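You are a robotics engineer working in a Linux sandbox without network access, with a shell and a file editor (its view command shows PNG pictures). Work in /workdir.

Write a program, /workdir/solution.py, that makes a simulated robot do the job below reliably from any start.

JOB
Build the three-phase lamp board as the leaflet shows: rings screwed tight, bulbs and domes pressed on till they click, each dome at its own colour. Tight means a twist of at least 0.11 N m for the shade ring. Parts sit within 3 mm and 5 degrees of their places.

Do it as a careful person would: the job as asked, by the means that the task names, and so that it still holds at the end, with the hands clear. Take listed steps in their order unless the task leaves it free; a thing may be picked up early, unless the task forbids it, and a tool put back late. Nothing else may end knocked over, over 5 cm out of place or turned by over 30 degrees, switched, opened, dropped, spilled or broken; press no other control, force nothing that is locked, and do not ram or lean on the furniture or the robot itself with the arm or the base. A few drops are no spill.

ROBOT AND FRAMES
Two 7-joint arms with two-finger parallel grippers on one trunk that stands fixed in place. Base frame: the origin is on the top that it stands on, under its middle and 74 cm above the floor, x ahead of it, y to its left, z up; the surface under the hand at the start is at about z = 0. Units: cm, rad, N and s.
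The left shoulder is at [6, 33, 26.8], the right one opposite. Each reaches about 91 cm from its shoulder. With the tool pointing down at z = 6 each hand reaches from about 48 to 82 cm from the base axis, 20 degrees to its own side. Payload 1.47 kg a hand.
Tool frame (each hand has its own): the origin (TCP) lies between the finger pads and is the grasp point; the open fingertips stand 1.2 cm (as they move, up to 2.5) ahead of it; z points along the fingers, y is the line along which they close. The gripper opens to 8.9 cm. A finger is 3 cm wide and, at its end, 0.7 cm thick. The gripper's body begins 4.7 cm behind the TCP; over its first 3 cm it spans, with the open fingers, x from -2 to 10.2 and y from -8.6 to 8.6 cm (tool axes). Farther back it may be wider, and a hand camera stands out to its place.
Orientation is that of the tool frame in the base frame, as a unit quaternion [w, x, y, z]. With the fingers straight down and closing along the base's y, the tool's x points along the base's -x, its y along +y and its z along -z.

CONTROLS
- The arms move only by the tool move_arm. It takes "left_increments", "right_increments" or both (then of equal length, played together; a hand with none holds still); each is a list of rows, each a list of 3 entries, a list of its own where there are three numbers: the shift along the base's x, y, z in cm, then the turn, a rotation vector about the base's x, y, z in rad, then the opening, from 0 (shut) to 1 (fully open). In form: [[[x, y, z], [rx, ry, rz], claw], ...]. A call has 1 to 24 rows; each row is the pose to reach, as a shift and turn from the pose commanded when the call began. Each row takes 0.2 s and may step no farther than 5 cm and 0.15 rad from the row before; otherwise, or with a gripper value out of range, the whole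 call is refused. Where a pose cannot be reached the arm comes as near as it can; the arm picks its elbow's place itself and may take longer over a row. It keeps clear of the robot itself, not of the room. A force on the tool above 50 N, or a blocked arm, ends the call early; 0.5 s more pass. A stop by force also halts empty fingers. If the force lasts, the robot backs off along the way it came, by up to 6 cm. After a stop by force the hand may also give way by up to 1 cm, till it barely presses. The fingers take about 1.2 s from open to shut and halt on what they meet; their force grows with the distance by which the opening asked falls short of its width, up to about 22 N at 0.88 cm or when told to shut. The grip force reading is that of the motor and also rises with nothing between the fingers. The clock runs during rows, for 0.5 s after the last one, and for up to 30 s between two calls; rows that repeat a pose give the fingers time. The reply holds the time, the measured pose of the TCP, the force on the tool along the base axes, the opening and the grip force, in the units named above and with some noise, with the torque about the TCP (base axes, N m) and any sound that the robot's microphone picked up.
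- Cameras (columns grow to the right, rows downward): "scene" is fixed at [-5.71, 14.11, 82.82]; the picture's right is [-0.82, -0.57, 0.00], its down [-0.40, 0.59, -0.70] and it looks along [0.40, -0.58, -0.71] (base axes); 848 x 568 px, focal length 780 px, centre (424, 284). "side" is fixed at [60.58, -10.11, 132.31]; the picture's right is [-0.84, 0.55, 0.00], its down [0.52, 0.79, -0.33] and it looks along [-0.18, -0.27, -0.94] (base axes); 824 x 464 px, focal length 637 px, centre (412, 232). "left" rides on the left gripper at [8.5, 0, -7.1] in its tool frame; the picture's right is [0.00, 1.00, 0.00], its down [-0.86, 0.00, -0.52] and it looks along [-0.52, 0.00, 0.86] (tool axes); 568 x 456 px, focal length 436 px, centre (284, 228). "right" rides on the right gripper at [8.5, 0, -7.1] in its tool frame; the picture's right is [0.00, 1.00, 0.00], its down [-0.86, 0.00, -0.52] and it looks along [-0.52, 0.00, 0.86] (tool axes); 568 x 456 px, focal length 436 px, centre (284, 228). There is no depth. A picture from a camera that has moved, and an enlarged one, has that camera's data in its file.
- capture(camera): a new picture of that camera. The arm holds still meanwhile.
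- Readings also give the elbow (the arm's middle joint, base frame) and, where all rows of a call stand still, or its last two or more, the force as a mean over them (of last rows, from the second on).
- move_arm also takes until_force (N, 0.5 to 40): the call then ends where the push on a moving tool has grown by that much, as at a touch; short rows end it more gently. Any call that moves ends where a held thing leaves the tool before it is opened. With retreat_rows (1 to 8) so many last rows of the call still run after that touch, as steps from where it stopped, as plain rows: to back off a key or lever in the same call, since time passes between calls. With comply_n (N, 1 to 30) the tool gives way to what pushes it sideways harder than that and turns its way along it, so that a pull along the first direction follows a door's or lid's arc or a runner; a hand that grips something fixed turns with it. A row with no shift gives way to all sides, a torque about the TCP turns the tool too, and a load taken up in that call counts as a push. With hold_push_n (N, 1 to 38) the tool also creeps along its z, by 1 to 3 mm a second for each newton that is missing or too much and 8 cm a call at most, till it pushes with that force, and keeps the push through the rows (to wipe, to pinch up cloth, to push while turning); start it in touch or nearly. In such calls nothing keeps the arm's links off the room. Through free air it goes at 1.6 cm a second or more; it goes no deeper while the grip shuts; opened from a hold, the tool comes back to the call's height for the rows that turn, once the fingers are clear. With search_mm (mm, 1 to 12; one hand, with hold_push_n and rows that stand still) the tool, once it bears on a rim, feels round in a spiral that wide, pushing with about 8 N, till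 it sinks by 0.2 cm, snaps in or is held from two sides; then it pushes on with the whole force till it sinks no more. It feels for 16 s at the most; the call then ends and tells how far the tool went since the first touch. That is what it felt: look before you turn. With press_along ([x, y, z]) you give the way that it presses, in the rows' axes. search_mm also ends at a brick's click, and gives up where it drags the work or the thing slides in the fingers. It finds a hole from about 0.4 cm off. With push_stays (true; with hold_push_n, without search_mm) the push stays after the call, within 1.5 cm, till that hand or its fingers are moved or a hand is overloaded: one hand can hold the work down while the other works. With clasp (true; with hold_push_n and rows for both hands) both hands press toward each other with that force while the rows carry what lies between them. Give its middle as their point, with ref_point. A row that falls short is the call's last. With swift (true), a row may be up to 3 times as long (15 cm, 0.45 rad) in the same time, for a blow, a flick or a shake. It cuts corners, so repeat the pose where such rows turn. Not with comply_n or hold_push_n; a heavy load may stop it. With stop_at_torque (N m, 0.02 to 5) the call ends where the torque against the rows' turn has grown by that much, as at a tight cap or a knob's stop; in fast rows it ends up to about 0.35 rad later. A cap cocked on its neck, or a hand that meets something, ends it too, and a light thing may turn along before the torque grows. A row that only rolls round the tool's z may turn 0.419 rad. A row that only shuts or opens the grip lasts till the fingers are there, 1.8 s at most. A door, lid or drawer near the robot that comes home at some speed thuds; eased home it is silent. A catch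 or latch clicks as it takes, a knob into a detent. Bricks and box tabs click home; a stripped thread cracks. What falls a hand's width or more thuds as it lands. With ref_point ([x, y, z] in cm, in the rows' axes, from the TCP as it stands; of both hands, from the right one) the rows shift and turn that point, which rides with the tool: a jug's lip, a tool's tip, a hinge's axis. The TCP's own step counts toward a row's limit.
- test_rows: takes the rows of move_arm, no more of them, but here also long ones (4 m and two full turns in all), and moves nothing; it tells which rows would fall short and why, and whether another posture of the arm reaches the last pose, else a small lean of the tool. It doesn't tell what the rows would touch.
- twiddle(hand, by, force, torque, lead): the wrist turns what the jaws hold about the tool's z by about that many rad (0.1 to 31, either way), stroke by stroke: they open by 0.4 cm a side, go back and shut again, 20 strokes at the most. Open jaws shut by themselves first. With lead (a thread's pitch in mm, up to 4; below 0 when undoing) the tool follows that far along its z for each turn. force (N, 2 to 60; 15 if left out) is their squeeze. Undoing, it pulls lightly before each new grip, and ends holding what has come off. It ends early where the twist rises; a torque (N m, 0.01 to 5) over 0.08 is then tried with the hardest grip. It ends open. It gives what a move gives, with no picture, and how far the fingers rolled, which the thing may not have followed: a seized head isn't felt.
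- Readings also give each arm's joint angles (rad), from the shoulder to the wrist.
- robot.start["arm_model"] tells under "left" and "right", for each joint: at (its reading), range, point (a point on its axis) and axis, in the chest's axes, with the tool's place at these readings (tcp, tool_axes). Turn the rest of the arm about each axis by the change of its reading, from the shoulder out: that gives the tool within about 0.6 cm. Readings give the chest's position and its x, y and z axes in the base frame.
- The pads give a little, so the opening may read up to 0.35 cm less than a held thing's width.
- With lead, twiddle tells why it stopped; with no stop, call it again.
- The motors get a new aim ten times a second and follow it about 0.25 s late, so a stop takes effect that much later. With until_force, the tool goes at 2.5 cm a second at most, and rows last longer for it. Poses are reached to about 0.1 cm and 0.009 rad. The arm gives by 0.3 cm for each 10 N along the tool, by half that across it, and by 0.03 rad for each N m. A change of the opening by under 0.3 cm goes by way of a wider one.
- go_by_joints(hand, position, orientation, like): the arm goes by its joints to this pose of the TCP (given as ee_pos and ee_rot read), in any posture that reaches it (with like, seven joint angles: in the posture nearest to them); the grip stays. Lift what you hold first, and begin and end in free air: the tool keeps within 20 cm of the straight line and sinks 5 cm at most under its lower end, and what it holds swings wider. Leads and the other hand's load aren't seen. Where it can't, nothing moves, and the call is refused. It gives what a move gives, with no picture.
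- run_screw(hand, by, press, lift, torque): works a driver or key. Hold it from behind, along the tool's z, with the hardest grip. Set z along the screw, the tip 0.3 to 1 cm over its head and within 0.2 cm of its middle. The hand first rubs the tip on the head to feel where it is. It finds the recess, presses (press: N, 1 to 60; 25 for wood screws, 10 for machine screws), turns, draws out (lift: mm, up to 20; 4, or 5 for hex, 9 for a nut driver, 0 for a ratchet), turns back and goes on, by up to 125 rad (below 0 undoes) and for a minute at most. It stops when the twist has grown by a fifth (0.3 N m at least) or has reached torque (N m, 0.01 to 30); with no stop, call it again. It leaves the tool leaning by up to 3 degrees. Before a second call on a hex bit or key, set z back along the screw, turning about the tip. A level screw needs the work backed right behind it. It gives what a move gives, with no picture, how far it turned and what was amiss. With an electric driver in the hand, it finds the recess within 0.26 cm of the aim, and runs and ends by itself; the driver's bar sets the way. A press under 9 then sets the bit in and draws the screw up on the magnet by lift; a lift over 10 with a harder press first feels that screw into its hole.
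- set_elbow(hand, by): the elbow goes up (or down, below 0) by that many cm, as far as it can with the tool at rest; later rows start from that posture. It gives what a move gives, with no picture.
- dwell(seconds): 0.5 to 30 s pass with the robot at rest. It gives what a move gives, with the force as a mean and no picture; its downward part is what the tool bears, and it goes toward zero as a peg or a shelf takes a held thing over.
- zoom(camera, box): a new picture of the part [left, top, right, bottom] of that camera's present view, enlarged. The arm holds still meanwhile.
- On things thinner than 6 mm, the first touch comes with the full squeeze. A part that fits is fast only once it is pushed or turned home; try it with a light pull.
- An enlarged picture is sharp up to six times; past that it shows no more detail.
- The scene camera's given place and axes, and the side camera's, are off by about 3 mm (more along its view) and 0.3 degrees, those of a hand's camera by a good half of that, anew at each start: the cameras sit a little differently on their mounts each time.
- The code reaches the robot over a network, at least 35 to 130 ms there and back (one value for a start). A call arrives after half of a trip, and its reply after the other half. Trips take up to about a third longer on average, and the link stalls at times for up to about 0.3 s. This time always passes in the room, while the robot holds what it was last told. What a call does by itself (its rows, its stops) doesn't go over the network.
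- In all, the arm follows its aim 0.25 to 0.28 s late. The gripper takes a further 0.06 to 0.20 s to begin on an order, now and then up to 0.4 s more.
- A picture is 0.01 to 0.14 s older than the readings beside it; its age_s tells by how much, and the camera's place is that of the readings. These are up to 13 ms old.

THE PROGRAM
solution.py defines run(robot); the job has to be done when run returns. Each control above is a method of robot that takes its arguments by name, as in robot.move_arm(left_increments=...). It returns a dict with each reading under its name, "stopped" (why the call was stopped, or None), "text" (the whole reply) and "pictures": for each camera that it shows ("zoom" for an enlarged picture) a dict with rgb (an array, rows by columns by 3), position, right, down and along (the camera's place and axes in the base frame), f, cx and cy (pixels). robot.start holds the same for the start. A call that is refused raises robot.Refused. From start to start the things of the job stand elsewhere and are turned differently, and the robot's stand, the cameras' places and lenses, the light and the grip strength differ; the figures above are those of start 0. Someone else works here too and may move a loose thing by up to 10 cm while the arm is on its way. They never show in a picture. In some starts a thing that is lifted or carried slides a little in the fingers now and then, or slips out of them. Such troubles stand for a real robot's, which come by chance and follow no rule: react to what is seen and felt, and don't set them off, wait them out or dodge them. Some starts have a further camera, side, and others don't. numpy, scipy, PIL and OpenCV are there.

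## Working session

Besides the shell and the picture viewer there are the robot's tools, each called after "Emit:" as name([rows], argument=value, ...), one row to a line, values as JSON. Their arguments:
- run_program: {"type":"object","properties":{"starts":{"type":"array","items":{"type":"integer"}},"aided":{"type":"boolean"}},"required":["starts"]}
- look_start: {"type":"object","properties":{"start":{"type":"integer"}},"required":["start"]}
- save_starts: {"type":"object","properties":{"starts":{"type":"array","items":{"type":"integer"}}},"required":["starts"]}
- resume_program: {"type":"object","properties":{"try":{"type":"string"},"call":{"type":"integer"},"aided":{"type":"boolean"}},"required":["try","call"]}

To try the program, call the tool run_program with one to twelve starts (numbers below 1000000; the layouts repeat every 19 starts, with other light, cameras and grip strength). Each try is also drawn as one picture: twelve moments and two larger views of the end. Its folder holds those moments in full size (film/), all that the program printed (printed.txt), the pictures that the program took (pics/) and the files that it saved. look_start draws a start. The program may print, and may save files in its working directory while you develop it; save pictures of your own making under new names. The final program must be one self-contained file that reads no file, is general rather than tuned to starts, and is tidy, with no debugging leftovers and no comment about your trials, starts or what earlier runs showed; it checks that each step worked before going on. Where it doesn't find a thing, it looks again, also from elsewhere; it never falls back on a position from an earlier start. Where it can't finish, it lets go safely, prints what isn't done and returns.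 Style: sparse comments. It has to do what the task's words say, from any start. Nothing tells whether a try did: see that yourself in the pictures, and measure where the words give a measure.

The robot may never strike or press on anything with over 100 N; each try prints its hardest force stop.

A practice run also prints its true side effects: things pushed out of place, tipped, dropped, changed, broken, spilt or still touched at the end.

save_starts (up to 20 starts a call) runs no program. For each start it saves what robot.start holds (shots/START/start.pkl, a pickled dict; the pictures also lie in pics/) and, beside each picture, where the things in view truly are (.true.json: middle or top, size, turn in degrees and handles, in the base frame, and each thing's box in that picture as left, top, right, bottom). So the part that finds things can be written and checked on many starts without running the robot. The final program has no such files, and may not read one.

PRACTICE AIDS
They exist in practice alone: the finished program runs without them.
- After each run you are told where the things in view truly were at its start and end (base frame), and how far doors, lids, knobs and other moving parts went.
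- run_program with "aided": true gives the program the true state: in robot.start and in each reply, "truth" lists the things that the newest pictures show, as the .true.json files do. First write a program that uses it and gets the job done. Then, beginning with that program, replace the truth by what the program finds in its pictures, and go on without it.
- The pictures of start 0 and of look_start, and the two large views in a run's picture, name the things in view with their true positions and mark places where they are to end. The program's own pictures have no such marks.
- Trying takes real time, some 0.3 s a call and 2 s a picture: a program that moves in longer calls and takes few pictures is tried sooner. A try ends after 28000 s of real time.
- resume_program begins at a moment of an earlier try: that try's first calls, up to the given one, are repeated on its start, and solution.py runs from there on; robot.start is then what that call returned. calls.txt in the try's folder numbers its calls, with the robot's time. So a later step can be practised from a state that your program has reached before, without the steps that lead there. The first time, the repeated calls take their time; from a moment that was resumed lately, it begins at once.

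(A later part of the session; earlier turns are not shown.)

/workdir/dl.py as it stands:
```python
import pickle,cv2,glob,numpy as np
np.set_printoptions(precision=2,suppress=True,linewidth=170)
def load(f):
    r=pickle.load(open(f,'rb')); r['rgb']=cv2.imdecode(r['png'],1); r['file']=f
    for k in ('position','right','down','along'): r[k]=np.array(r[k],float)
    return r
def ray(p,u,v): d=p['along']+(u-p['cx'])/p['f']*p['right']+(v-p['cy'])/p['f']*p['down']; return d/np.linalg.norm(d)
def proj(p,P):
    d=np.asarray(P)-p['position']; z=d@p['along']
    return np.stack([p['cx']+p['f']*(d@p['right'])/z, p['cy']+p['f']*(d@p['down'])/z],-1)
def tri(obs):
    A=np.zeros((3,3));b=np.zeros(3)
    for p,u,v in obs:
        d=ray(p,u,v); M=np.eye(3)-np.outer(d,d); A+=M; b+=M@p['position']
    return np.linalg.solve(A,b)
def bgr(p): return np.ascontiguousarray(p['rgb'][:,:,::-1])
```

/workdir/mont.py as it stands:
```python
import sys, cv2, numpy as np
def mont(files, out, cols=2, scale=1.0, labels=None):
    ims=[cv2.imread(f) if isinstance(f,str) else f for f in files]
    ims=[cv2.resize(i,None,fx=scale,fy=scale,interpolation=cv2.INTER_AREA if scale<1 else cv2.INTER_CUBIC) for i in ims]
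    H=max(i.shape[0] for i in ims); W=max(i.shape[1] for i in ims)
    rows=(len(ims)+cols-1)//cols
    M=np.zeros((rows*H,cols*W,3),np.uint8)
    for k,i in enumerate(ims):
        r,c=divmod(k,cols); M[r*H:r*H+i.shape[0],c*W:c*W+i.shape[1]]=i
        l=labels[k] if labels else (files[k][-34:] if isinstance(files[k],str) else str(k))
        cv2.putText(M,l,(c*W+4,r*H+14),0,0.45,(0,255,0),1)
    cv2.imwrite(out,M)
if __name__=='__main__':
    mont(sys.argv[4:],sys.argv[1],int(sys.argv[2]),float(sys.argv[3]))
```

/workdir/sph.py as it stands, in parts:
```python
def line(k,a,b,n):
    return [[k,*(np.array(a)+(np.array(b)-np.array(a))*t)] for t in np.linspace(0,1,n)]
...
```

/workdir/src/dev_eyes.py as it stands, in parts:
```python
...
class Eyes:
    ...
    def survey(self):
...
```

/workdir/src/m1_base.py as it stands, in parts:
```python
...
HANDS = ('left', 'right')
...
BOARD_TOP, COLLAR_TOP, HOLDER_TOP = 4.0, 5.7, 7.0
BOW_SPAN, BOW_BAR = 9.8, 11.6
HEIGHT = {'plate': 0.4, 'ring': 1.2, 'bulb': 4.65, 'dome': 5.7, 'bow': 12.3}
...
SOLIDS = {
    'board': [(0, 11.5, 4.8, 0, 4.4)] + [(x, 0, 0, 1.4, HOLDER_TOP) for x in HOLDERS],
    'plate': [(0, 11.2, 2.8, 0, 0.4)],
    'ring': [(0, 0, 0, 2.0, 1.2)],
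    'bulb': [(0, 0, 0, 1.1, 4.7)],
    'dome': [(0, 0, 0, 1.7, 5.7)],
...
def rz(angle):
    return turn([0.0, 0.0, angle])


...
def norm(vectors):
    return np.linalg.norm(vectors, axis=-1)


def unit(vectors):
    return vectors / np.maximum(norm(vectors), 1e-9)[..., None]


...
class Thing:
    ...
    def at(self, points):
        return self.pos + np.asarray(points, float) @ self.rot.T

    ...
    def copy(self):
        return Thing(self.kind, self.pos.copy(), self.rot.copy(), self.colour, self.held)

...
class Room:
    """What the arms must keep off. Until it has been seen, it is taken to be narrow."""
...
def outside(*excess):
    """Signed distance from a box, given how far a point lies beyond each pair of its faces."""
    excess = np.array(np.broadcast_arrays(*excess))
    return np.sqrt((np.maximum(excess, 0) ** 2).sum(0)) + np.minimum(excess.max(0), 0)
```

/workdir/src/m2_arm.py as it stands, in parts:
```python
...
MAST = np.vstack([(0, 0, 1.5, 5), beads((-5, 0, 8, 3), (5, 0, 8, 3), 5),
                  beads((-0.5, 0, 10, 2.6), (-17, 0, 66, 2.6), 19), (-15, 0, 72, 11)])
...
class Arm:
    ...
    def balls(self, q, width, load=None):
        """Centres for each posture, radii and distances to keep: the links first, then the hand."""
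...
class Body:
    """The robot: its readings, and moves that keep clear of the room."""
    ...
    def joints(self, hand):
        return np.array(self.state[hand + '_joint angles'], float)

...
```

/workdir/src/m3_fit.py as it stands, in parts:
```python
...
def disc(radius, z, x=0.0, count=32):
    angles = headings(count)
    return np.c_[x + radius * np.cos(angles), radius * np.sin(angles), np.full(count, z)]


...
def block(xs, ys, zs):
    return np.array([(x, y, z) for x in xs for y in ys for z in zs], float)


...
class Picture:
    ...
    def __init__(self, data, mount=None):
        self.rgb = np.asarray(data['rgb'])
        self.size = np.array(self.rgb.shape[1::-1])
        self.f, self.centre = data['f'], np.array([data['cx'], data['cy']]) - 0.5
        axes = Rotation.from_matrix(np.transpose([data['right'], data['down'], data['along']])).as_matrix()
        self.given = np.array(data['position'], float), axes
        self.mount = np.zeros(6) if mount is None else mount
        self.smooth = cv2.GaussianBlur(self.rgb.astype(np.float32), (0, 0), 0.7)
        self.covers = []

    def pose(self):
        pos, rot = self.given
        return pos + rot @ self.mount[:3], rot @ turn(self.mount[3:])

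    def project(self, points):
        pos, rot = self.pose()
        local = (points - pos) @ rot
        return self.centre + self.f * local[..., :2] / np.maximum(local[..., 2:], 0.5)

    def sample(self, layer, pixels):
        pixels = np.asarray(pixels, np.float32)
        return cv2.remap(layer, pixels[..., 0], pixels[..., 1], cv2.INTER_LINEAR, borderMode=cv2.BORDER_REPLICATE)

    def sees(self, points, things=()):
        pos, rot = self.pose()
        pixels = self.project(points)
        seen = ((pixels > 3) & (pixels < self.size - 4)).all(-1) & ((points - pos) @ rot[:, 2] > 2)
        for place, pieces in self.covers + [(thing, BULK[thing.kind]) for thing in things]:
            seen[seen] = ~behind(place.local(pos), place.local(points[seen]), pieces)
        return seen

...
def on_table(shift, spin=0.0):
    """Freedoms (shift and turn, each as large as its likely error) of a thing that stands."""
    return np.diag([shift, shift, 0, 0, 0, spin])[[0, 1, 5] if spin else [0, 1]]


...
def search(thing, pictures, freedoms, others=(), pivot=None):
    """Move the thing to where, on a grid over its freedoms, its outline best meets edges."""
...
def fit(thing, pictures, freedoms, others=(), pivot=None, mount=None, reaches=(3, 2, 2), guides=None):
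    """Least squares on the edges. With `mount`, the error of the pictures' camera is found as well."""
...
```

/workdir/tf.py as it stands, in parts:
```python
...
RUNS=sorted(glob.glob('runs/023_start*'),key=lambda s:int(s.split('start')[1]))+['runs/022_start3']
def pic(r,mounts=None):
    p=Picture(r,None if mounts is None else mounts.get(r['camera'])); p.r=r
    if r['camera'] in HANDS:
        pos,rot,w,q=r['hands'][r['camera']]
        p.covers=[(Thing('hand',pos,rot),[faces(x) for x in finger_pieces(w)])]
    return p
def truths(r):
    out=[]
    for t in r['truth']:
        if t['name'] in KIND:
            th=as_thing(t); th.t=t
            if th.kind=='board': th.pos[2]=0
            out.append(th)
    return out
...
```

View /workdir/v/a.png

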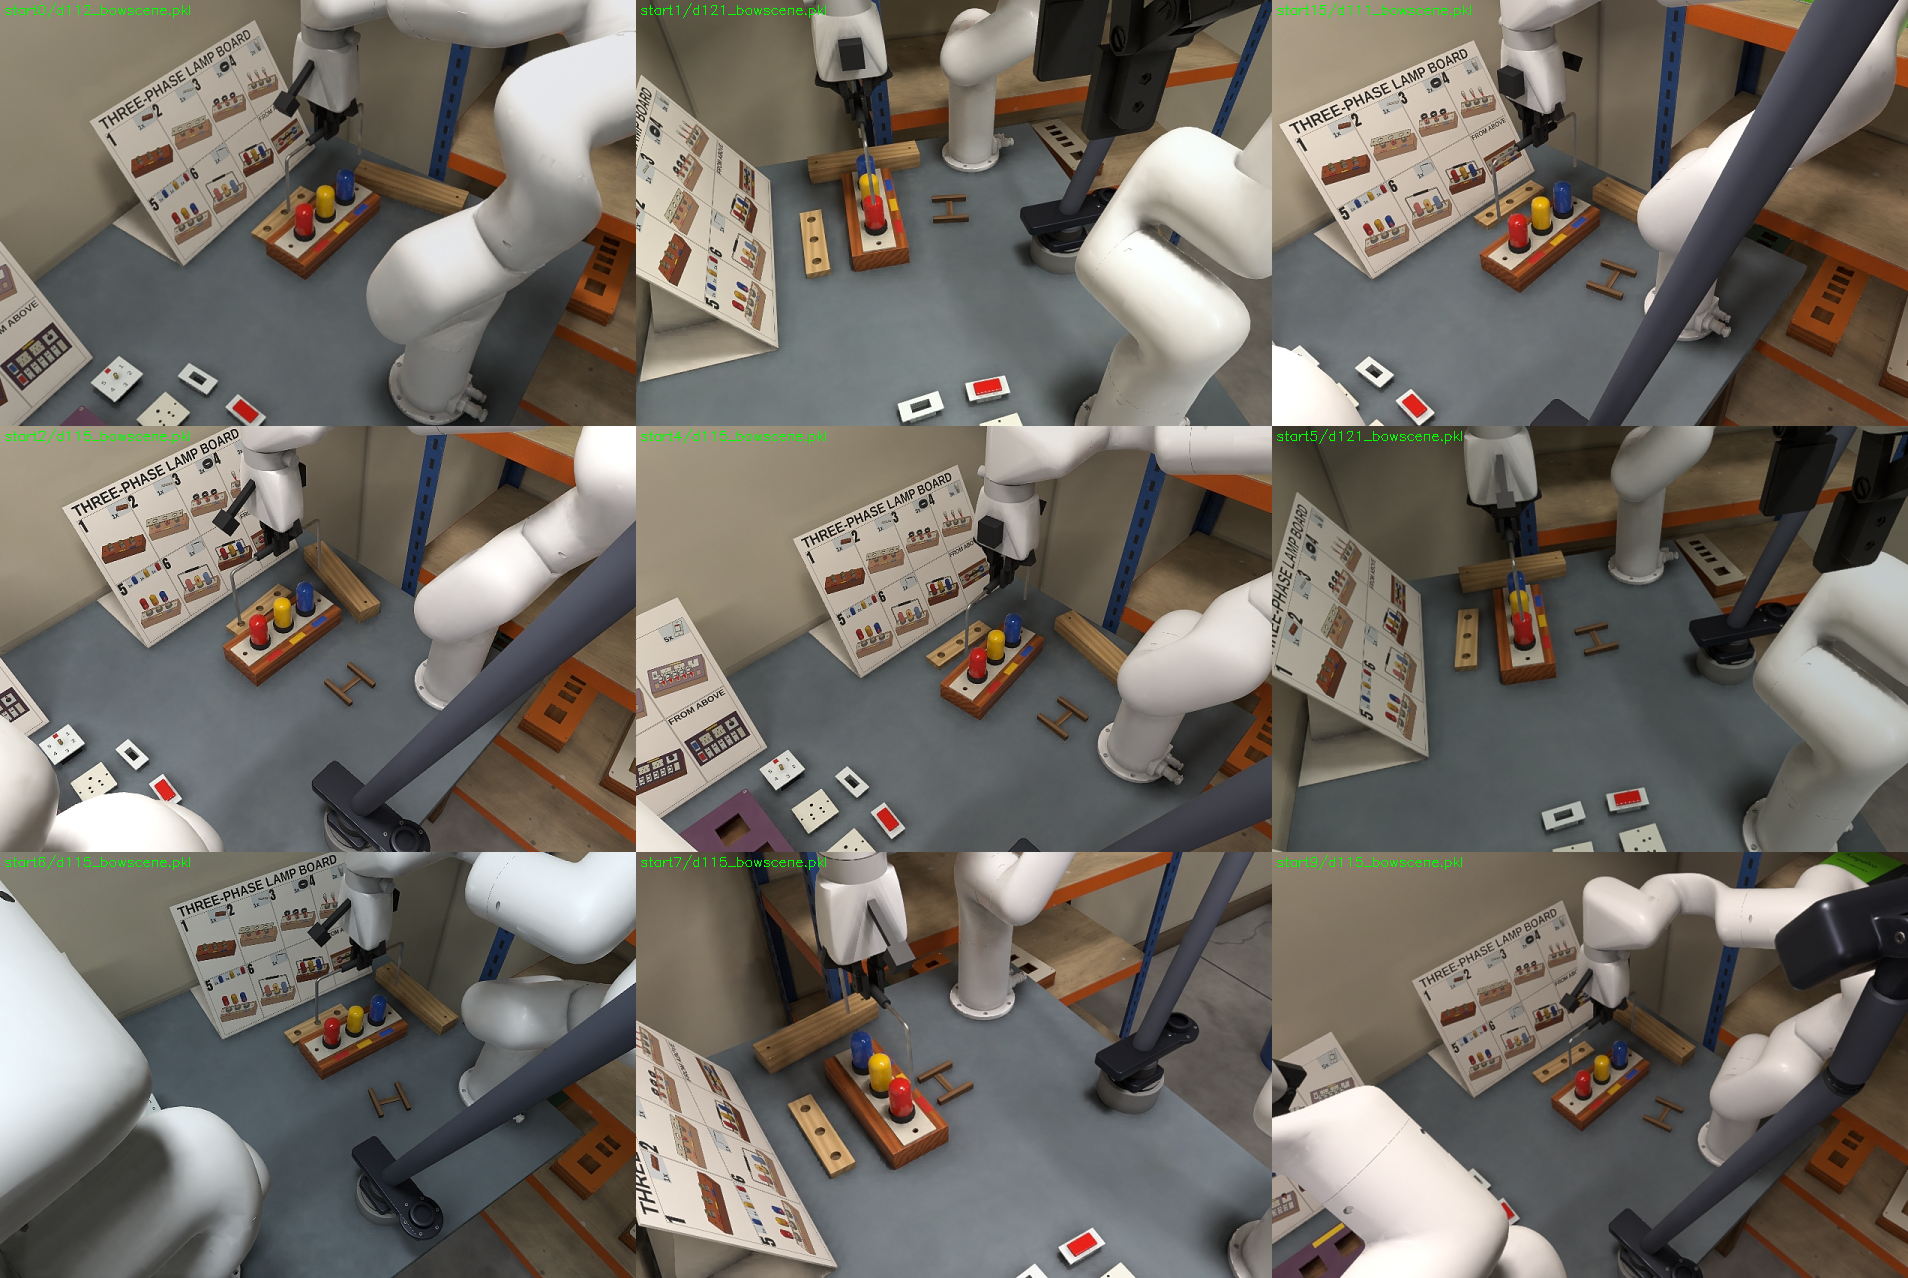

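```bash
cd /workdir && cat t_plan.py | head -30; python3 - <<'E'
s=open('/workdir/src/m3_fit.py').read()
s=s.replace("""        self.covers = []

""","""        self.covers = []
        self.blind = np.zeros(self.rgb.shape[:2], np.uint8)
        logs = np.log(cv2.GaussianBlur(self.smooth, (0, 0), 0.7) + 8)
        self.hues = logs[..., [1, 0, 2]] - logs[..., [1]] * np.float32([0, 1, 1])

    def blind_to(self, centres, radii):
        \"\"\"Leave out the parts of the picture that show these balls.\"\"\"
        pos, rot = self.pose()
        u, v = np.meshgrid(*[np.arange(3.5, size + 4, 8) for size in self.size])
        rays = unit(np.dstack([u - self.centre[0], v - self.centre[1], np.full(u.shape, self.f)])) @ rot.T
        reach = norm(centres - pos)
        hit = (rays @ (centres - pos).T > np.sqrt(np.maximum(reach ** 2 - radii ** 2, 0)))[..., reach > radii].any(-1)
        self.blind = np.kron(hit, np.ones((8, 8), np.uint8))

""")
s=s.replace("""        for place, pieces in self.covers +""","""        seen[seen] = self.blind[tuple(pixels[seen].astype(int).T[::-1])] == 0
        for place, pieces in self.covers +""")
open('/workdir/src/m3_fit.py','w').write(s)
E
cat > src/m4_find.py <<'E'
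# ---------------------------------------------------------------- finding things

CELL = 0.25
XS, YS = np.arange(-12, 80, CELL), np.arange(-100, 70, CELL)
COLOURS = ('red', 'yellow', 'blue')
# What each kind looks like from above, and the height at which its outline is widest.
LOOKS = {'board': ('anything', 4.0), 'plate': ('pale', 1.5), 'stand': ('wood', 3.6), 'bulb': ('pale', 4.0),
         'dome': (None, 4.3)}
LONG = ('board', 'plate', 'stand', 'bow')


def level(z):
    return np.stack(np.broadcast_arrays(XS[:, None], YS, float(z)), -1)


def cells(length):
    return int(round(length / CELL))


def table_hue(pictures):
    """The commonest colour in front of the robot, as one camera shows it."""
    points = level(0)[(XS > 10) & (XS < 44)][::4, (YS > -70) & (YS < 30)][:, ::4].reshape(-1, 3)
    hues = np.vstack([np.zeros((0, 3))] + [picture.sample(picture.hues, picture.project(seen)[None])[0]
                                           for picture in pictures if len(seen := points[picture.sees(points)])])
    if len(hues) < 300:
        return None
    some = hues[::len(hues) // 150]
    crowd = norm(hues[:, None, 1:] - some[:, 1:]) < 0.04
    return np.median(hues[crowd[:, crowd.sum(0).argmax()]], 0)


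def looks(name, hues):
    """Which of these colours, taken relative to the table's, are of the named sort."""
    light, red, blue = np.moveaxis(hues, -1, 0)
    warm = red - blue
    return {'table': (np.abs(warm) < 0.065) & (light < 0.55),
            'anything': np.abs(warm) > 0.08,
            'paper': (warm > 0.08) & (warm < 0.38),
            'pale': (np.abs(warm - 0.17) < 0.22) & (light + 2 * warm > 0.4),
            'wood': (warm > 0.36) & (red < 0.9) & (blue > -1.0),
            'black': (np.abs(warm - 0.1) < 0.22) & (light < 0.2),
            'red': red > 0.8,
            'yellow': (blue < -0.85) & (red < 0.6),
            'blue': warm < -0.45}[name]


def top_views(pictures, z, layer):
    """For each picture: a layer of it laid onto the level z, and where that is seen."""
    points = level(z)
    return [(picture.sample(layer(picture).astype(np.float32), picture.project(points)), picture.sees(points))
            for picture in pictures]


def evidence(pictures, name, z):
    """From above: 1 where the named colour is seen, -1 where another one is, 0 where nothing is."""
    views = top_views(pictures, z, lambda picture: looks(name, picture.hues))
    return sum((2 * view - 1) * seen for view, seen in views) / np.maximum(1, sum(seen for _, seen in views))


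def correlate(layer, template):
    return cv2.filter2D(layer.astype(np.float32), -1, template.astype(np.float32), borderType=cv2.BORDER_CONSTANT)


def peaks(score, least, apart):
    found = np.argwhere((score == ndimage.maximum_filter(score, cells(apart))) & (score > least))
    return sorted(map(tuple, found), key=lambda cell: -score[cell])


def blobs(kind, colour, pictures):
    """Likely places of a thing: where its colour fills its shape and ends round it."""
    name, z = LOOKS[kind]
    _, length, width, rounding, _ = SOLIDS[kind][0]
    layer = evidence(pictures, name or colour, z)
    span = cells(length + rounding + 2)
    dx, dy = np.mgrid[-span:span + 1, -span:span + 1] * CELL
    yaws = np.arange(0, np.pi, 0.07) if kind in LONG else [0.0]
    best, turned = np.full(layer.shape, -1.0), np.zeros(layer.shape)
    for yaw in yaws:
        along, across = dx * np.cos(yaw) + dy * np.sin(yaw), dy * np.cos(yaw) - dx * np.sin(yaw)
        distance = outside(np.abs(along) - length, np.abs(across) - width) - rounding
        inner, outer = (distance < -0.1) & (distance > -1.5), (distance > 0.2) & (distance < 1.0)
        score = correlate(layer, inner / inner.sum() - outer / outer.sum()) / 2
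        turned[score > best], best = yaw, np.maximum(best, score)
    return [Thing(kind, np.array([XS[i], YS[j], 0.0]), rz(turned[i, j]), colour) for i, j in peaks(best, 0.3, 3)[:12]]


def annuli(pictures):
    """Likely places of rings, whose colour says little: where edges run round both rims."""
    dx, dy = np.mgrid[-10:11, -10:11] * CELL
    rims = sum(np.exp(-0.5 * ((np.hypot(dx, dy) - radius) / 0.12) ** 2) for radius in (1.47, 1.97))
    template = rims * np.exp(-2j * np.arctan2(dy, dx)) / rims.sum()
    best = np.zeros((len(XS), len(YS)))
    for view, seen in top_views(pictures, HEIGHT['ring'], lambda picture: picture.hues):
        slopes = np.diff(view, axis=0, append=0) + 1j * np.diff(view, axis=1, append=0)
        slopes = np.gradient(view, axis=0) + 1j * np.gradient(view, axis=1)
        field = (slopes ** 2 * [1, 4, 4]).sum(-1)
        field *= seen / (np.abs(field) + 0.03 ** 2)
        best = np.maximum(best, correlate(field.real, template.real) - correlate(field.imag, template.imag))
    return [Thing('ring', np.array([XS[i], YS[j], 0.0])) for i, j in peaks(best, 0.3, 2)[:30]]


SKIN = {'board': ('anything', block((-8.5, -3, 3, 8.5), (-3.3, 3.3), [BOARD_TOP])),
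        'plate': ('paper', block((-10, -8, -3, 3, 8, 10), (-2, 2), [0.4])),
        'stand': ('wood', block((-8, -4, 0, 4, 8), (-1.8, 1.8), [3.6])),
        'bow': ('black', block(np.linspace(-4, 4, 12), [0], [BOW_BAR])),
        'ring': ('black', disc(1.72, 1.2)),
        'bulb': ('pale', disc(0.5, 3.9)),
        'dome': (None, disc(1.0, 4.0))}


def colour_fits(thing, pictures, others=()):
    name, skin = SKIN[thing.kind]
    others = [other for other in others if other is not thing]
    votes = [looks(name or thing.colour, picture.sample(picture.hues, picture.project(points)[None])[0])
             for picture in pictures if len(points := thing.at(skin)[picture.sees(thing.at(skin), others)])]
    return np.mean(np.concatenate(votes)) if votes else 0.0


def locate(thing, pictures, others=(), reach=1.0):
    """Move a thing that stands about where it is thought to onto its pictures; gives how well it fits."""
    spin = 0.05 if thing.kind in LONG else 0.0
    search(thing, pictures, on_table(reach, spin), others)
    match = fit(thing, pictures, on_table(0.5, spin), others)
    return match


E
cat > t11.py <<'E'
exec(open('tf.py').read()); exec(open('src/m4_find.py').read())
M=pickle.load(open('mounts.pkl','rb'))
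class Fake:
    def __init__(s,i): s.start=pickle.load(open(f'shots/{i}/start.pkl','rb'))
def full(r,body,mounts):
    p=pic(r,mounts); C=[MAST[:,:3]];R=[MAST[:,3]]
    for h in HANDS:
        (c,),rad,_,link=body.arms[h].balls(r['hands'][h][3][None],r['hands'][h][2])
        k=link<7 if h==r['camera'] else link<8
        C.append(c[k]);R.append(rad[k])
    p.blind_to(np.vstack(C),np.concatenate(R)+0.7); return p
if __name__=='__main__':
  for run in RUNS:
    i=int(run.split('start')[1]); body=Body(Fake(i),Room())
    rs=[load(f) for f in sorted(glob.glob(run+'/d*survey.pkl'))[:4]]
    ps=[full(r,body,M[run]) for r in rs]
    ref=table_hue(ps)
    for p in ps:
        p.hues=p.hues-np.float32(ref); t=np.abs(p.hues[...,1]-p.hues[...,2])<0.05; p.hues[...,0]-=np.median(p.hues[...,0][t])
    T={}
    for r in rs:
        for t in truths(r): T[t.kind,t.colour,round(t.pos[0]),round(t.pos[1])]=t
    T=list(T.values())
    print(run,ref,'right' in M[run],len(T))
    for kind,colour in [('board',''),('plate',''),('stand',''),('bulb',''),('ring','')]+[('dome',c) for c in COLOURS]:
        t0=time.time()
        cs=annuli(ps) if kind=='ring' else blobs(kind,colour,ps)
        t1=time.time(); line=[];hit=set();false=[]
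        for k,c in enumerate(cs):
            if kind=='plate': c.pos[2]=1.2
            c0=c.pos.copy()
            m=locate(c,ps); col=colour_fits(c,ps)
            tr=min([t for t in T if t.kind==kind and t.colour==colour],key=lambda t:norm(t.pos-c.pos))
            e=norm((tr.pos-c.pos)[:2])
            if e<0.6: 
                if id(tr) not in hit: line.append(f'#{k} e0={norm((tr.pos-c0)[:2]):.1f} e={e:.2f} s={m.share:.2f} c={col:.2f}')
                hit.add(id(tr))
            elif col>0.5: false.append((round(m.share,2),round(col,2),round(m.visible,2),c.pos[:2].round().tolist()))
        miss=[t.pos for t in T if t.kind==kind and t.colour==colour and id(t) not in hit]
        print('  ',kind,colour,len(cs),'%.1f+%.1fs'%(t1-t0,time.time()-t1),' | '.join(line),'MISS' if miss else '',miss or '','false',[(float(a),float(b),d) for a,b,c,d in sorted(false)[-1:]])
E
python3 t11.py
```

```text
import pickle,json,glob,time,sys
exec(open('src/m1_base.py').read()); exec(open('src/m2_arm.py').read())
np.set_printoptions(precision=2,suppress=True,linewidth=150)
KIND={'lamp board':'board','front plate':'plate','shade ring':'ring','push-in bulb':'bulb','guard bow':'bow','guard stand':'stand','red lamp dome':'dome','blue lamp dome':'dome','yellow lamp dome':'dome'}
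EDGE={0:-77,1:-42,5:-42,6:-42,13:-42,14:-42,16:-42,4:-57,15:-57,9:-52,11:-47}
class Rb: pass
def setup(i):
    r=Rb(); r.start=pickle.load(open(f'shots/{i}/start.pkl','rb')); room=Room(); T={}
    for f in glob.glob(f'shots/{i}/pics/*.true.json'):
        d=json.load(open(f)); d=d if isinstance(d,list) else d['things']
        for t in d: T[(t['name'],tuple(t['centre']))]=t
    room.right_edge=EDGE.get(i,-47); room.far_wall=73; room.leaflets=[(room.right_edge+6,room.right_edge+49,53.7)]
    for (n,c),t in T.items():
        if n in KIND: room.things.append(Thing(KIND[n],np.array([c[0],c[1],t['foot_top_z'][0]]),rz(np.radians(t['yaw']))))
        if n=='lamp board leaflet': room.leaflets=[(c[1]-21,c[1]+21,c[0]-9.65)]
    return Body(r,room),room
if __name__=='__main__':
  for i in range(19):
    b,room=setup(i); t0=time.time(); b.choose_rest(); out=[]
    for t in room.things:
        if t.kind=='stand': continue
        jobs=[(t.pos,{'plate':1.95,'ring':2.65,'bulb':4.8,'dome':4.4,'bow':13.1}[t.kind],{'plate':7.6,'ring':5.5,'bulb':3.6,'dome':5,'bow':3.5}[t.kind])] if t.kind!='board' else [(t.at([x,0,0]),7.3,4.9) for x in HOLDERS]
        for p,z,w in jobs:
            hs=heading_of(t.rot)+headings(2) if t.kind in('plate','bow') else headings(24)
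            poses=[(p+z*UP,facing(h)) for h in hs]; s=''
            for h in HANDS:
                pl=b.plans(h,poses,w,rise=10.0,skip=[t],other=b.rest[OTHER[h]])
                s+=f'{h[0]}{len(set(x.choice for x in pl))}' +(f'({pl[0].score:.1f})' if pl else '')
            out.append(t.kind+':'+s)
    print(i,round(time.time()-t0,1),' '.join(sorted(out)))
runs/023_start0 [ 4.87 -0.01 -0.01] True 13
   board  12 0.7+1.1s #3 e0=1.1 e=0.03 s=0.86 c=1.00   false [(0.64, 1.0, [64.0, -33.0])]
   plate  12 0.6+0.9s #0 e0=0.1 e=0.08 s=0.96 c=1.00   false [(0.6, 0.81, [16.0, -46.0])]
   stand  12 0.6+0.6s #0 e0=0.6 e=0.13 s=0.88 c=0.89   false [(0.68, 0.81, [35.0, -52.0])]
   bulb  12 0.2+0.2s #0 e0=0.1 e=0.09 s=0.96 c=1.00 | #1 e0=0.0 e=0.13 s=0.95 c=1.00 | #2 e0=0.0 e=0.15 s=0.79 c=1.00   false [(0.45, 0.88, [38.0, -14.0])]
   ring  30 0.3+0.8s #4 e0=0.3 e=0.16 s=0.97 c=1.00 | #5 e0=0.5 e=0.05 s=0.96 c=1.00 | #6 e0=0.0 e=0.10 s=0.99 c=1.00   false [(0.58, 0.56, [15.0, -78.0])]
   dome red 8 0.2+0.2s #0 e0=0.1 e=0.10 s=0.82 c=0.95   false [(0.49, 0.55, [25.0, -79.0])]
   dome yellow 2 0.2+0.0s #0 e0=0.1 e=0.13 s=0.91 c=0.91   false []
   dome blue 5 0.2+0.1s #0 e0=0.1 e=0.09 s=0.91 c=0.98   false [(0.58, 0.76, [27.0, -82.0])]
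runs/023_start1 [ 4.69 -0.04  0.02] True 13
   board  12 0.6+1.1s #0 e0=1.3 e=0.21 s=0.80 c=1.00   false [(0.51, 0.94, [30.0, -21.0])]
   plate  12 0.6+0.9s #0 e0=0.1 e=0.05 s=0.98 c=1.00   false [(0.74, 0.86, [14.0, -23.0])]
   stand  12 0.6+0.7s #0 e0=0.5 e=0.11 s=0.81 c=1.00   false [(0.77, 0.96, [33.0, -17.0])]
   bulb  12 0.2+0.3s #0 e0=0.3 e=0.17 s=0.84 c=1.00 | #1 e0=0.3 e=0.18 s=0.95 c=1.00 | #2 e0=0.2 e=0.17 s=0.93 c=1.00   false [(0.55, 1.0, [68.0, -12.0])]
   ring  30 0.3+0.9s #2 e0=0.2 e=0.21 s=0.98 c=1.00 | #3 e0=0.1 e=0.08 s=0.99 c=1.00 | #6 e0=0.1 e=0.04 s=0.93 c=1.00   false [(0.56, 0.69, [11.0, -43.0])]
   dome red 4 0.2+0.1s #0 e0=0.3 e=0.22 s=0.93 c=0.91   false [(0.44, 0.62, [16.0, -44.0])]
   dome yellow 2 0.2+0.0s #0 e0=0.2 e=0.21 s=0.81 c=0.91   false []
   dome blue 3 0.2+0.1s #0 e0=0.1 e=0.10 s=0.87 c=1.00   false [(0.47, 0.53, [26.0, -41.0])]
runs/023_start2 [ 4.61 -0.07  0.05] True 13
   board  12 0.6+1.3s #2 e0=1.1 e=0.06 s=0.81 c=1.00   false [(0.49, 1.0, [57.0, -10.0])]
   plate  12 0.9+1.2s #0 e0=0.2 e=0.03 s=0.85 c=1.00   false [(0.62, 0.76, [19.0, -26.0])]
   stand  12 0.6+0.7s #0 e0=0.4 e=0.10 s=0.77 c=0.93   false [(0.68, 0.79, [33.0, -19.0])]
   bulb  12 0.2+0.3s #0 e0=0.3 e=0.06 s=0.94 c=1.00 | #1 e0=0.2 e=0.12 s=0.64 c=1.00 | #2 e0=0.1 e=0.13 s=0.96 c=1.00   false [(0.37, 0.66, [33.0, 16.0])]
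   ring  30 0.3+1.0s #1 e0=0.5 e=0.12 s=0.94 c=1.00 | #5 e0=0.4 e=0.13 s=0.93 c=1.00 | #6 e0=0.2 e=0.13 s=0.91 c=1.00   false [(0.46, 0.75, [15.0, -48.0])]
   dome red 5 0.2+0.1s #0 e0=0.3 e=0.12 s=0.88 c=0.97   false [(0.43, 0.52, [32.0, -13.0])]
   dome yellow 3 0.2+0.1s #0 e0=0.0 e=0.13 s=0.90 c=0.91   false [(0.47, 0.51, [32.0, -19.0])]
   dome blue 3 0.2+0.1s #0 e0=0.1 e=0.02 s=0.90 c=0.97   false []
runs/023_start4 [ 4.84 -0.05  0.01] True 13
   board  12 0.6+1.1s #1 e0=1.1 e=0.15 s=0.81 c=1.00   false [(0.53, 1.0, [57.0, -20.0])]
   plate  12 0.6+0.9s #0 e0=0.2 e=0.03 s=0.95 c=1.00   false [(0.62, 0.84, [19.0, -36.0])]
   stand  12 0.6+0.6s #0 e0=0.6 e=0.08 s=0.86 c=1.00   false [(0.74, 1.0, [38.0, -29.0])]
   bulb  12 0.2+0.3s #0 e0=0.1 e=0.07 s=0.91 c=1.00 | #1 e0=0.4 e=0.15 s=0.97 c=1.00 | #2 e0=0.2 e=0.09 s=1.00 c=1.00   false [(0.42, 0.66, [33.0, 6.0])]
   ring  30 0.4+1.0s #2 e0=0.2 e=0.12 s=0.98 c=1.00 | #6 e0=0.0 e=0.11 s=0.97 c=1.00 | #7 e0=0.2 e=0.07 s=0.96 c=1.00   false [(0.58, 0.69, [50.0, -32.0])]
   dome red 9 0.2+0.2s #0 e0=0.2 e=0.06 s=0.93 c=0.95   false [(0.47, 0.59, [24.0, -59.0])]
   dome yellow 3 0.2+0.1s #0 e0=0.2 e=0.15 s=0.96 c=0.94   false []
   dome blue 4 0.2+0.1s #0 e0=0.1 e=0.14 s=0.96 c=0.97   false [(0.73, 0.72, [28.0, -58.0])]
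runs/023_start5 [ 4.66 -0.03  0.01] True 13
   board  12 0.6+1.2s #1 e0=1.1 e=0.05 s=0.81 c=1.00   false [(0.39, 1.0, [57.0, -14.0])]
   plate  12 0.6+0.9s #0 e0=0.1 e=0.11 s=0.93 c=1.00   false [(0.6, 0.7, [21.0, -7.0])]
   stand  12 0.6+0.7s #0 e0=0.9 e=0.14 s=0.80 c=1.00   false [(0.63, 0.82, [32.0, -16.0])]
   bulb  12 0.2+0.3s #0 e0=0.1 e=0.08 s=0.90 c=1.00 | #1 e0=0.1 e=0.07 s=0.79 c=1.00 | #2 e0=0.1 e=0.02 s=0.59 c=1.00   false [(0.38, 1.0, [47.0, 27.0])]
   ring  30 0.3+0.9s #2 e0=0.1 e=0.10 s=0.95 c=1.00 | #3 e0=0.1 e=0.15 s=0.96 c=1.00 | #6 e0=0.0 e=0.10 s=0.94 c=1.00   false [(0.41, 0.94, [46.0, -5.0])]
   dome red 5 0.2+0.1s #0 e0=0.2 e=0.05 s=0.79 c=0.91   false [(0.4, 0.56, [31.0, -10.0])]
   dome yellow 3 0.2+0.1s #0 e0=0.1 e=0.06 s=0.94 c=0.94   false []
   dome blue 4 0.2+0.1s #0 e0=0.2 e=0.05 s=0.92 c=0.94   false [(0.39, 0.56, [30.0, -43.0])]
runs/023_start6 [ 4.76 -0.05  0.02] True 13
   board  12 0.6+1.2s #2 e0=0.6 e=0.06 s=0.88 c=1.00   false [(0.49, 1.0, [60.0, 3.0])]
   plate  12 0.6+0.9s #0 e0=0.2 e=0.07 s=0.97 c=1.00   false [(0.72, 0.93, [14.0, -20.0])]
   stand  8 0.6+0.5s #0 e0=0.3 e=0.05 s=0.96 c=1.00   false [(0.73, 0.76, [30.0, -17.0])]
   bulb  12 0.2+0.3s #0 e0=0.1 e=0.01 s=0.99 c=1.00 | #1 e0=0.2 e=0.04 s=0.98 c=1.00 | #2 e0=0.2 e=0.03 s=0.63 c=1.00   false [(0.52, 1.0, [67.0, -17.0])]
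   ring  30 0.3+0.9s #2 e0=0.0 e=0.03 s=0.99 c=1.00 | #3 e0=0.1 e=0.07 s=0.93 c=1.00 | #6 e0=0.1 e=0.03 s=1.00 c=1.00   false [(0.56, 0.58, [45.0, -14.0])]
   dome red 4 0.2+0.1s #0 e0=0.2 e=0.08 s=0.90 c=0.94   false [(0.46, 0.56, [29.0, -11.0])]
   dome yellow 2 0.2+0.1s #0 e0=0.2 e=0.04 s=0.99 c=0.92   false []
   dome blue 3 0.2+0.1s #0 e0=0.2 e=0.13 s=0.99 c=1.00   false []
runs/023_start7 [ 4.72 -0.02  0.01] True 13
   board  12 0.7+1.2s #2 e0=1.2 e=0.06 s=0.84 c=1.00   false [(0.57, 1.0, [57.0, -10.0])]
   plate  12 0.6+0.9s #0 e0=0.1 e=0.06 s=0.96 c=1.00   false [(0.63, 0.94, [56.0, -10.0])]
   stand  11 0.6+0.7s #0 e0=0.4 e=0.04 s=0.99 c=1.00   false [(0.7, 0.83, [33.0, -19.0])]
   bulb  12 0.2+0.4s #0 e0=0.2 e=0.04 s=1.00 c=1.00 | #1 e0=0.1 e=0.03 s=0.94 c=1.00 | #2 e0=0.1 e=0.03 s=0.96 c=1.00   false [(0.48, 0.59, [33.0, 16.0])]
   ring  30 0.3+1.1s #3 e0=0.0 e=0.02 s=0.99 c=1.00 | #4 e0=0.1 e=0.11 s=0.95 c=1.00 | #6 e0=0.4 e=0.04 s=0.98 c=1.00   false [(0.5, 0.69, [51.0, -48.0])]
   dome red 5 0.2+0.1s #0 e0=0.2 e=0.06 s=0.98 c=0.94   false [(0.46, 0.53, [32.0, -13.0])]
   dome yellow 3 0.2+0.1s #0 e0=0.1 e=0.10 s=0.90 c=0.97   false [(0.55, 0.51, [32.0, -19.0])]
   dome blue 3 0.2+0.1s #0 e0=0.6 e=0.06 s=1.00 c=1.00   false []
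runs/023_start9 [ 4.66 -0.05  0.05] True 13
   board  12 0.6+1.2s #1 e0=0.9 e=0.08 s=0.86 c=1.00   false [(0.57, 1.0, [58.0, -20.0])]
   plate  12 0.7+0.9s #0 e0=0.3 e=0.10 s=0.89 c=1.00   false [(0.6, 0.73, [19.0, -23.0])]
   stand  11 0.7+0.7s #0 e0=0.5 e=0.08 s=0.93 c=1.00   false [(0.6, 1.0, [14.0, -53.0])]
   bulb  12 0.2+0.3s #0 e0=0.0 e=0.07 s=0.90 c=1.00 | #1 e0=0.3 e=0.03 s=0.94 c=1.00 | #2 e0=0.2 e=0.02 s=0.94 c=1.00   false [(0.37, 1.0, [27.0, 20.0])]
   ring  30 0.3+0.9s #5 e0=0.4 e=0.13 s=0.96 c=1.00 | #6 e0=0.1 e=0.18 s=0.99 c=1.00 | #7 e0=0.1 e=0.14 s=1.00 c=1.00   false [(0.58, 0.58, [44.0, -19.0])]
   dome red 6 0.2+0.1s #0 e0=0.1 e=0.09 s=0.87 c=0.97   false [(0.5, 0.62, [24.0, -54.0])]
   dome yellow 2 0.2+0.1s #0 e0=0.2 e=0.13 s=0.95 c=0.94   false []
   dome blue 4 0.2+0.1s #0 e0=0.1 e=0.09 s=0.78 c=0.98   false [(0.73, 0.78, [28.0, -54.0])]
runs/023_start11 [ 4.67 -0.02  0.  ] True 13
   board  12 0.7+1.1s #0 e0=1.0 e=0.03 s=0.84 c=1.00   false [(0.63, 1.0, [44.0, -50.0])]
   plate  12 0.6+0.9s #0 e0=0.1 e=0.05 s=0.86 c=1.00   false [(0.59, 0.89, [50.0, -4.0])]
   stand  10 0.6+0.6s #0 e0=0.6 e=0.12 s=0.88 c=1.00   false [(0.68, 1.0, [34.0, -20.0])]
   bulb  12 0.2+0.3s #0 e0=0.2 e=0.21 s=0.65 c=1.00 | #1 e0=0.1 e=0.09 s=1.00 c=1.00 | #2 e0=0.2 e=0.02 s=0.81 c=1.00   false [(0.42, 1.0, [32.0, 17.0])]
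   ring  30 0.3+0.9s #1 e0=0.4 e=0.11 s=0.96 c=1.00 | #3 e0=0.1 e=0.50 s=0.79 c=1.00 | #7 e0=0.2 e=0.04 s=0.90 c=1.00   false [(0.48, 0.84, [42.0, -29.0])]
   dome red 4 0.2+0.1s #0 e0=0.1 e=0.09 s=0.94 c=0.92   false [(0.44, 0.66, [17.0, -49.0])]
   dome yellow 2 0.2+0.0s #0 e0=0.1 e=0.10 s=0.90 c=0.91   false []
   dome blue 2 0.2+0.0s #0 e0=0.6 e=0.09 s=1.00 c=0.88   false []
runs/023_start13 [ 4.64 -0.09  0.06] False 13
   board  12 0.6+1.2s #0 e0=0.8 e=0.18 s=0.75 c=1.00   false [(0.49, 0.75, [49.0, 31.0])]
   plate  12 0.7+0.8s #0 e0=0.3 e=0.33 s=0.87 c=1.00   false [(0.79, 1.0, [12.0, -21.0])]
   stand  11 0.6+0.7s #0 e0=0.5 e=0.33 s=0.93 c=1.00   false [(0.68, 0.78, [29.0, -14.0])]
   bulb  12 0.2+0.3s #0 e0=0.2 e=0.17 s=0.90 c=1.00 | #1 e0=0.1 e=0.19 s=0.73 c=1.00 | #2 e0=0.1 e=0.19 s=0.64 c=0.93   false [(0.59, 1.0, [67.0, -12.0])]
   ring  30 0.3+0.9s #2 e0=0.4 e=0.19 s=0.99 c=1.00 | #5 e0=0.1 e=0.18 s=0.94 c=1.00 | #6 e0=0.2 e=0.15 s=0.89 c=1.00   false [(0.57, 0.72, [11.0, -43.0])]
   dome red 5 0.2+0.1s #0 e0=0.3 e=0.25 s=0.95 c=0.94   false [(0.69, 0.53, [16.0, -44.0])]
   dome yellow 3 0.2+0.1s #0 e0=0.2 e=0.19 s=0.97 c=0.95   false []
   dome blue 4 0.2+0.1s #0 e0=0.4 e=0.14 s=1.00 c=1.00   false []
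runs/023_start15 [ 4.83 -0.02  0.02] True 13
   board  12 0.6+1.1s #2 e0=1.1 e=0.07 s=0.72 c=1.00   false [(0.47, 1.0, [25.0, -50.0])]
   plate  12 0.6+0.9s #0 e0=0.1 e=0.11 s=0.89 c=1.00   false [(0.58, 0.65, [18.0, -25.0])]
   stand  12 0.6+0.6s #0 e0=0.4 e=0.10 s=0.93 c=1.00   false [(0.66, 0.8, [32.0, -31.0])]
   bulb  12 0.2+0.3s #0 e0=0.0 e=0.03 s=0.90 c=1.00 | #1 e0=0.1 e=0.08 s=0.76 c=1.00 | #2 e0=0.1 e=0.11 s=0.88 c=1.00   false [(0.38, 1.0, [24.0, 15.0])]
   ring  30 0.3+0.9s #2 e0=0.1 e=0.10 s=0.98 c=1.00 | #4 e0=0.2 e=0.18 s=0.91 c=1.00 | #5 e0=0.3 e=0.11 s=0.97 c=1.00   false [(0.43, 1.0, [52.0, -58.0])]
   dome red 7 0.2+0.2s #0 e0=0.1 e=0.04 s=0.94 c=0.94   false [(0.44, 1.0, [25.0, -60.0])]
   dome yellow 2 0.2+0.1s #0 e0=0.2 e=0.06 s=1.00 c=0.88   false []
   dome blue 4 0.2+0.1s #0 e0=0.2 e=0.15 s=0.93 c=0.97   false [(0.69, 0.78, [28.0, -59.0])]
runs/023_start16 [ 4.65 -0.05  0.01] False 13
   board  12 0.8+1.3s #0 e0=0.6 e=0.06 s=0.83 c=1.00   false [(0.46, 1.0, [22.0, -12.0])]
   plate  12 0.7+1.0s #0 e0=0.1 e=0.16 s=0.95 c=1.00   false [(0.63, 0.7, [20.0, -19.0])]
   stand  12 0.6+0.7s #0 e0=0.5 e=0.57 s=0.86 c=1.00   false [(0.71, 0.89, [28.0, -12.0])]
   bulb  12 0.2+0.4s #0 e0=0.1 e=0.12 s=0.92 c=1.00 | #1 e0=0.2 e=0.16 s=0.59 c=1.00 | #2 e0=0.1 e=0.23 s=0.79 c=1.00   false [(0.54, 1.0, [64.0, -11.0])]
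   ring  30 0.3+1.2s #2 e0=0.1 e=0.09 s=1.00 c=1.00 | #5 e0=0.3 e=0.18 s=0.95 c=1.00 | #16 e0=1.0 e=0.54 s=0.96 c=1.00   false [(0.43, 0.88, [50.0, -43.0])]
   dome red 5 0.2+0.1s #0 e0=0.1 e=0.13 s=0.96 c=0.92   false [(0.43, 0.52, [27.0, -6.0])]
   dome yellow 3 0.2+0.1s #0 e0=0.1 e=0.14 s=0.97 c=0.93   false []
   dome blue 4 0.2+0.1s #0 e0=0.5 e=0.02 s=1.00 c=1.00   false [(0.36, 0.68, [26.0, -43.0])]
runs/022_start3 [ 4.68 -0.03  0.01] True 13
   board  12 0.6+1.1s #3 e0=0.5 e=0.03 s=0.86 c=1.00   false [(0.75, 1.0, [58.0, -50.0])]
   plate  12 0.8+1.2s #0 e0=0.1 e=0.07 s=0.92 c=1.00   false [(0.63, 0.74, [20.0, -25.0])]
   stand  12 0.6+0.7s #0 e0=0.3 e=0.07 s=0.99 c=1.00   false [(0.66, 0.84, [33.0, -22.0])]
   bulb  12 0.2+0.3s #0 e0=0.2 e=0.06 s=0.99 c=1.00 | #1 e0=0.1 e=0.07 s=0.98 c=1.00 | #2 e0=0.1 e=0.07 s=0.92 c=1.00   false [(0.39, 1.0, [27.0, 25.0])]
   ring  30 0.3+1.0s #2 e0=0.2 e=0.14 s=0.97 c=1.00 | #3 e0=0.5 e=0.02 s=1.00 c=1.00 | #4 e0=0.2 e=0.02 s=1.00 c=1.00   false [(0.51, 0.78, [51.0, -19.0])]
   dome red 4 0.2+0.1s #0 e0=0.2 e=0.08 s=0.89 c=0.93   false [(0.45, 0.55, [32.0, -16.0])]
   dome yellow 2 0.2+0.0s #0 e0=0.3 e=0.04 s=0.98 c=0.94   false []
   dome blue 2 0.2+0.1s #0 e0=0.1 e=0.07 s=0.88 c=0.98   false []
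```

```bash
cd /workdir && cat > t12.py <<'E'
__name__='x'; exec(open('t11.py').read())
def startpics(body):
    st=body.robot.start; out=[]
    for cam,d in st['pictures'].items():
        r=dict(d,camera=cam,hands={h:(body.pos(h),body.rot(h),body.width(h),body.joints(h)) for h in HANDS})
        out.append(full(r,body,None))
    return out
def normalise(ps):
    ref=table_hue(ps)
    if ref is None: return []
    for p in ps:
        p.hues=p.hues-np.float32(ref); t=np.abs(p.hues[...,1]-p.hues[...,2])<0.05
        if t.any(): p.hues[...,0]-=np.median(p.hues[...,0][t])
    return ps
def show(ps):
    tv=top_views(ps,0,lambda p:looks('table',p.hues)); pv=top_views(ps,0,lambda p:looks('paper',p.hues))
    n=sum(s for v,s in tv); t=sum((v>0.5)*s for v,s in tv); q=sum((v>0.5)*s for v,s in pv)
    im=np.dstack([(n>0)*90+(t>0)*60,t/np.maximum(n,1)*255,q/np.maximum(n,1)*255]).astype(np.uint8)
    return np.ascontiguousarray(im[::-1,::-1])
if len(sys.argv)>1:
  ims=[];labs=[]
  for run in RUNS[:6]:
    i=int(run.split('start')[1]); body=Body(Fake(i),Room())
    sp=startpics(body)
    a=normalise([p for p in sp if p.r['camera']=='right']); b=[x for p in sp if p.r['camera'] not in HANDS for x in normalise([p])]
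    ps=normalise([full(load(f),body,M[run]) for f in sorted(glob.glob(run+'/d*survey.pkl'))[:4]])
    ims+=[show(a) if a else np.zeros((368,680,3),np.uint8),show(b),show(ps)]; labs+=[f'{i} right',str([p.r['camera'] for p in b]),'survey']
  mont(ims,'v/a.png',3,0.9,labs)
E
python3 t12.py 1
```

```text
(no output)
```

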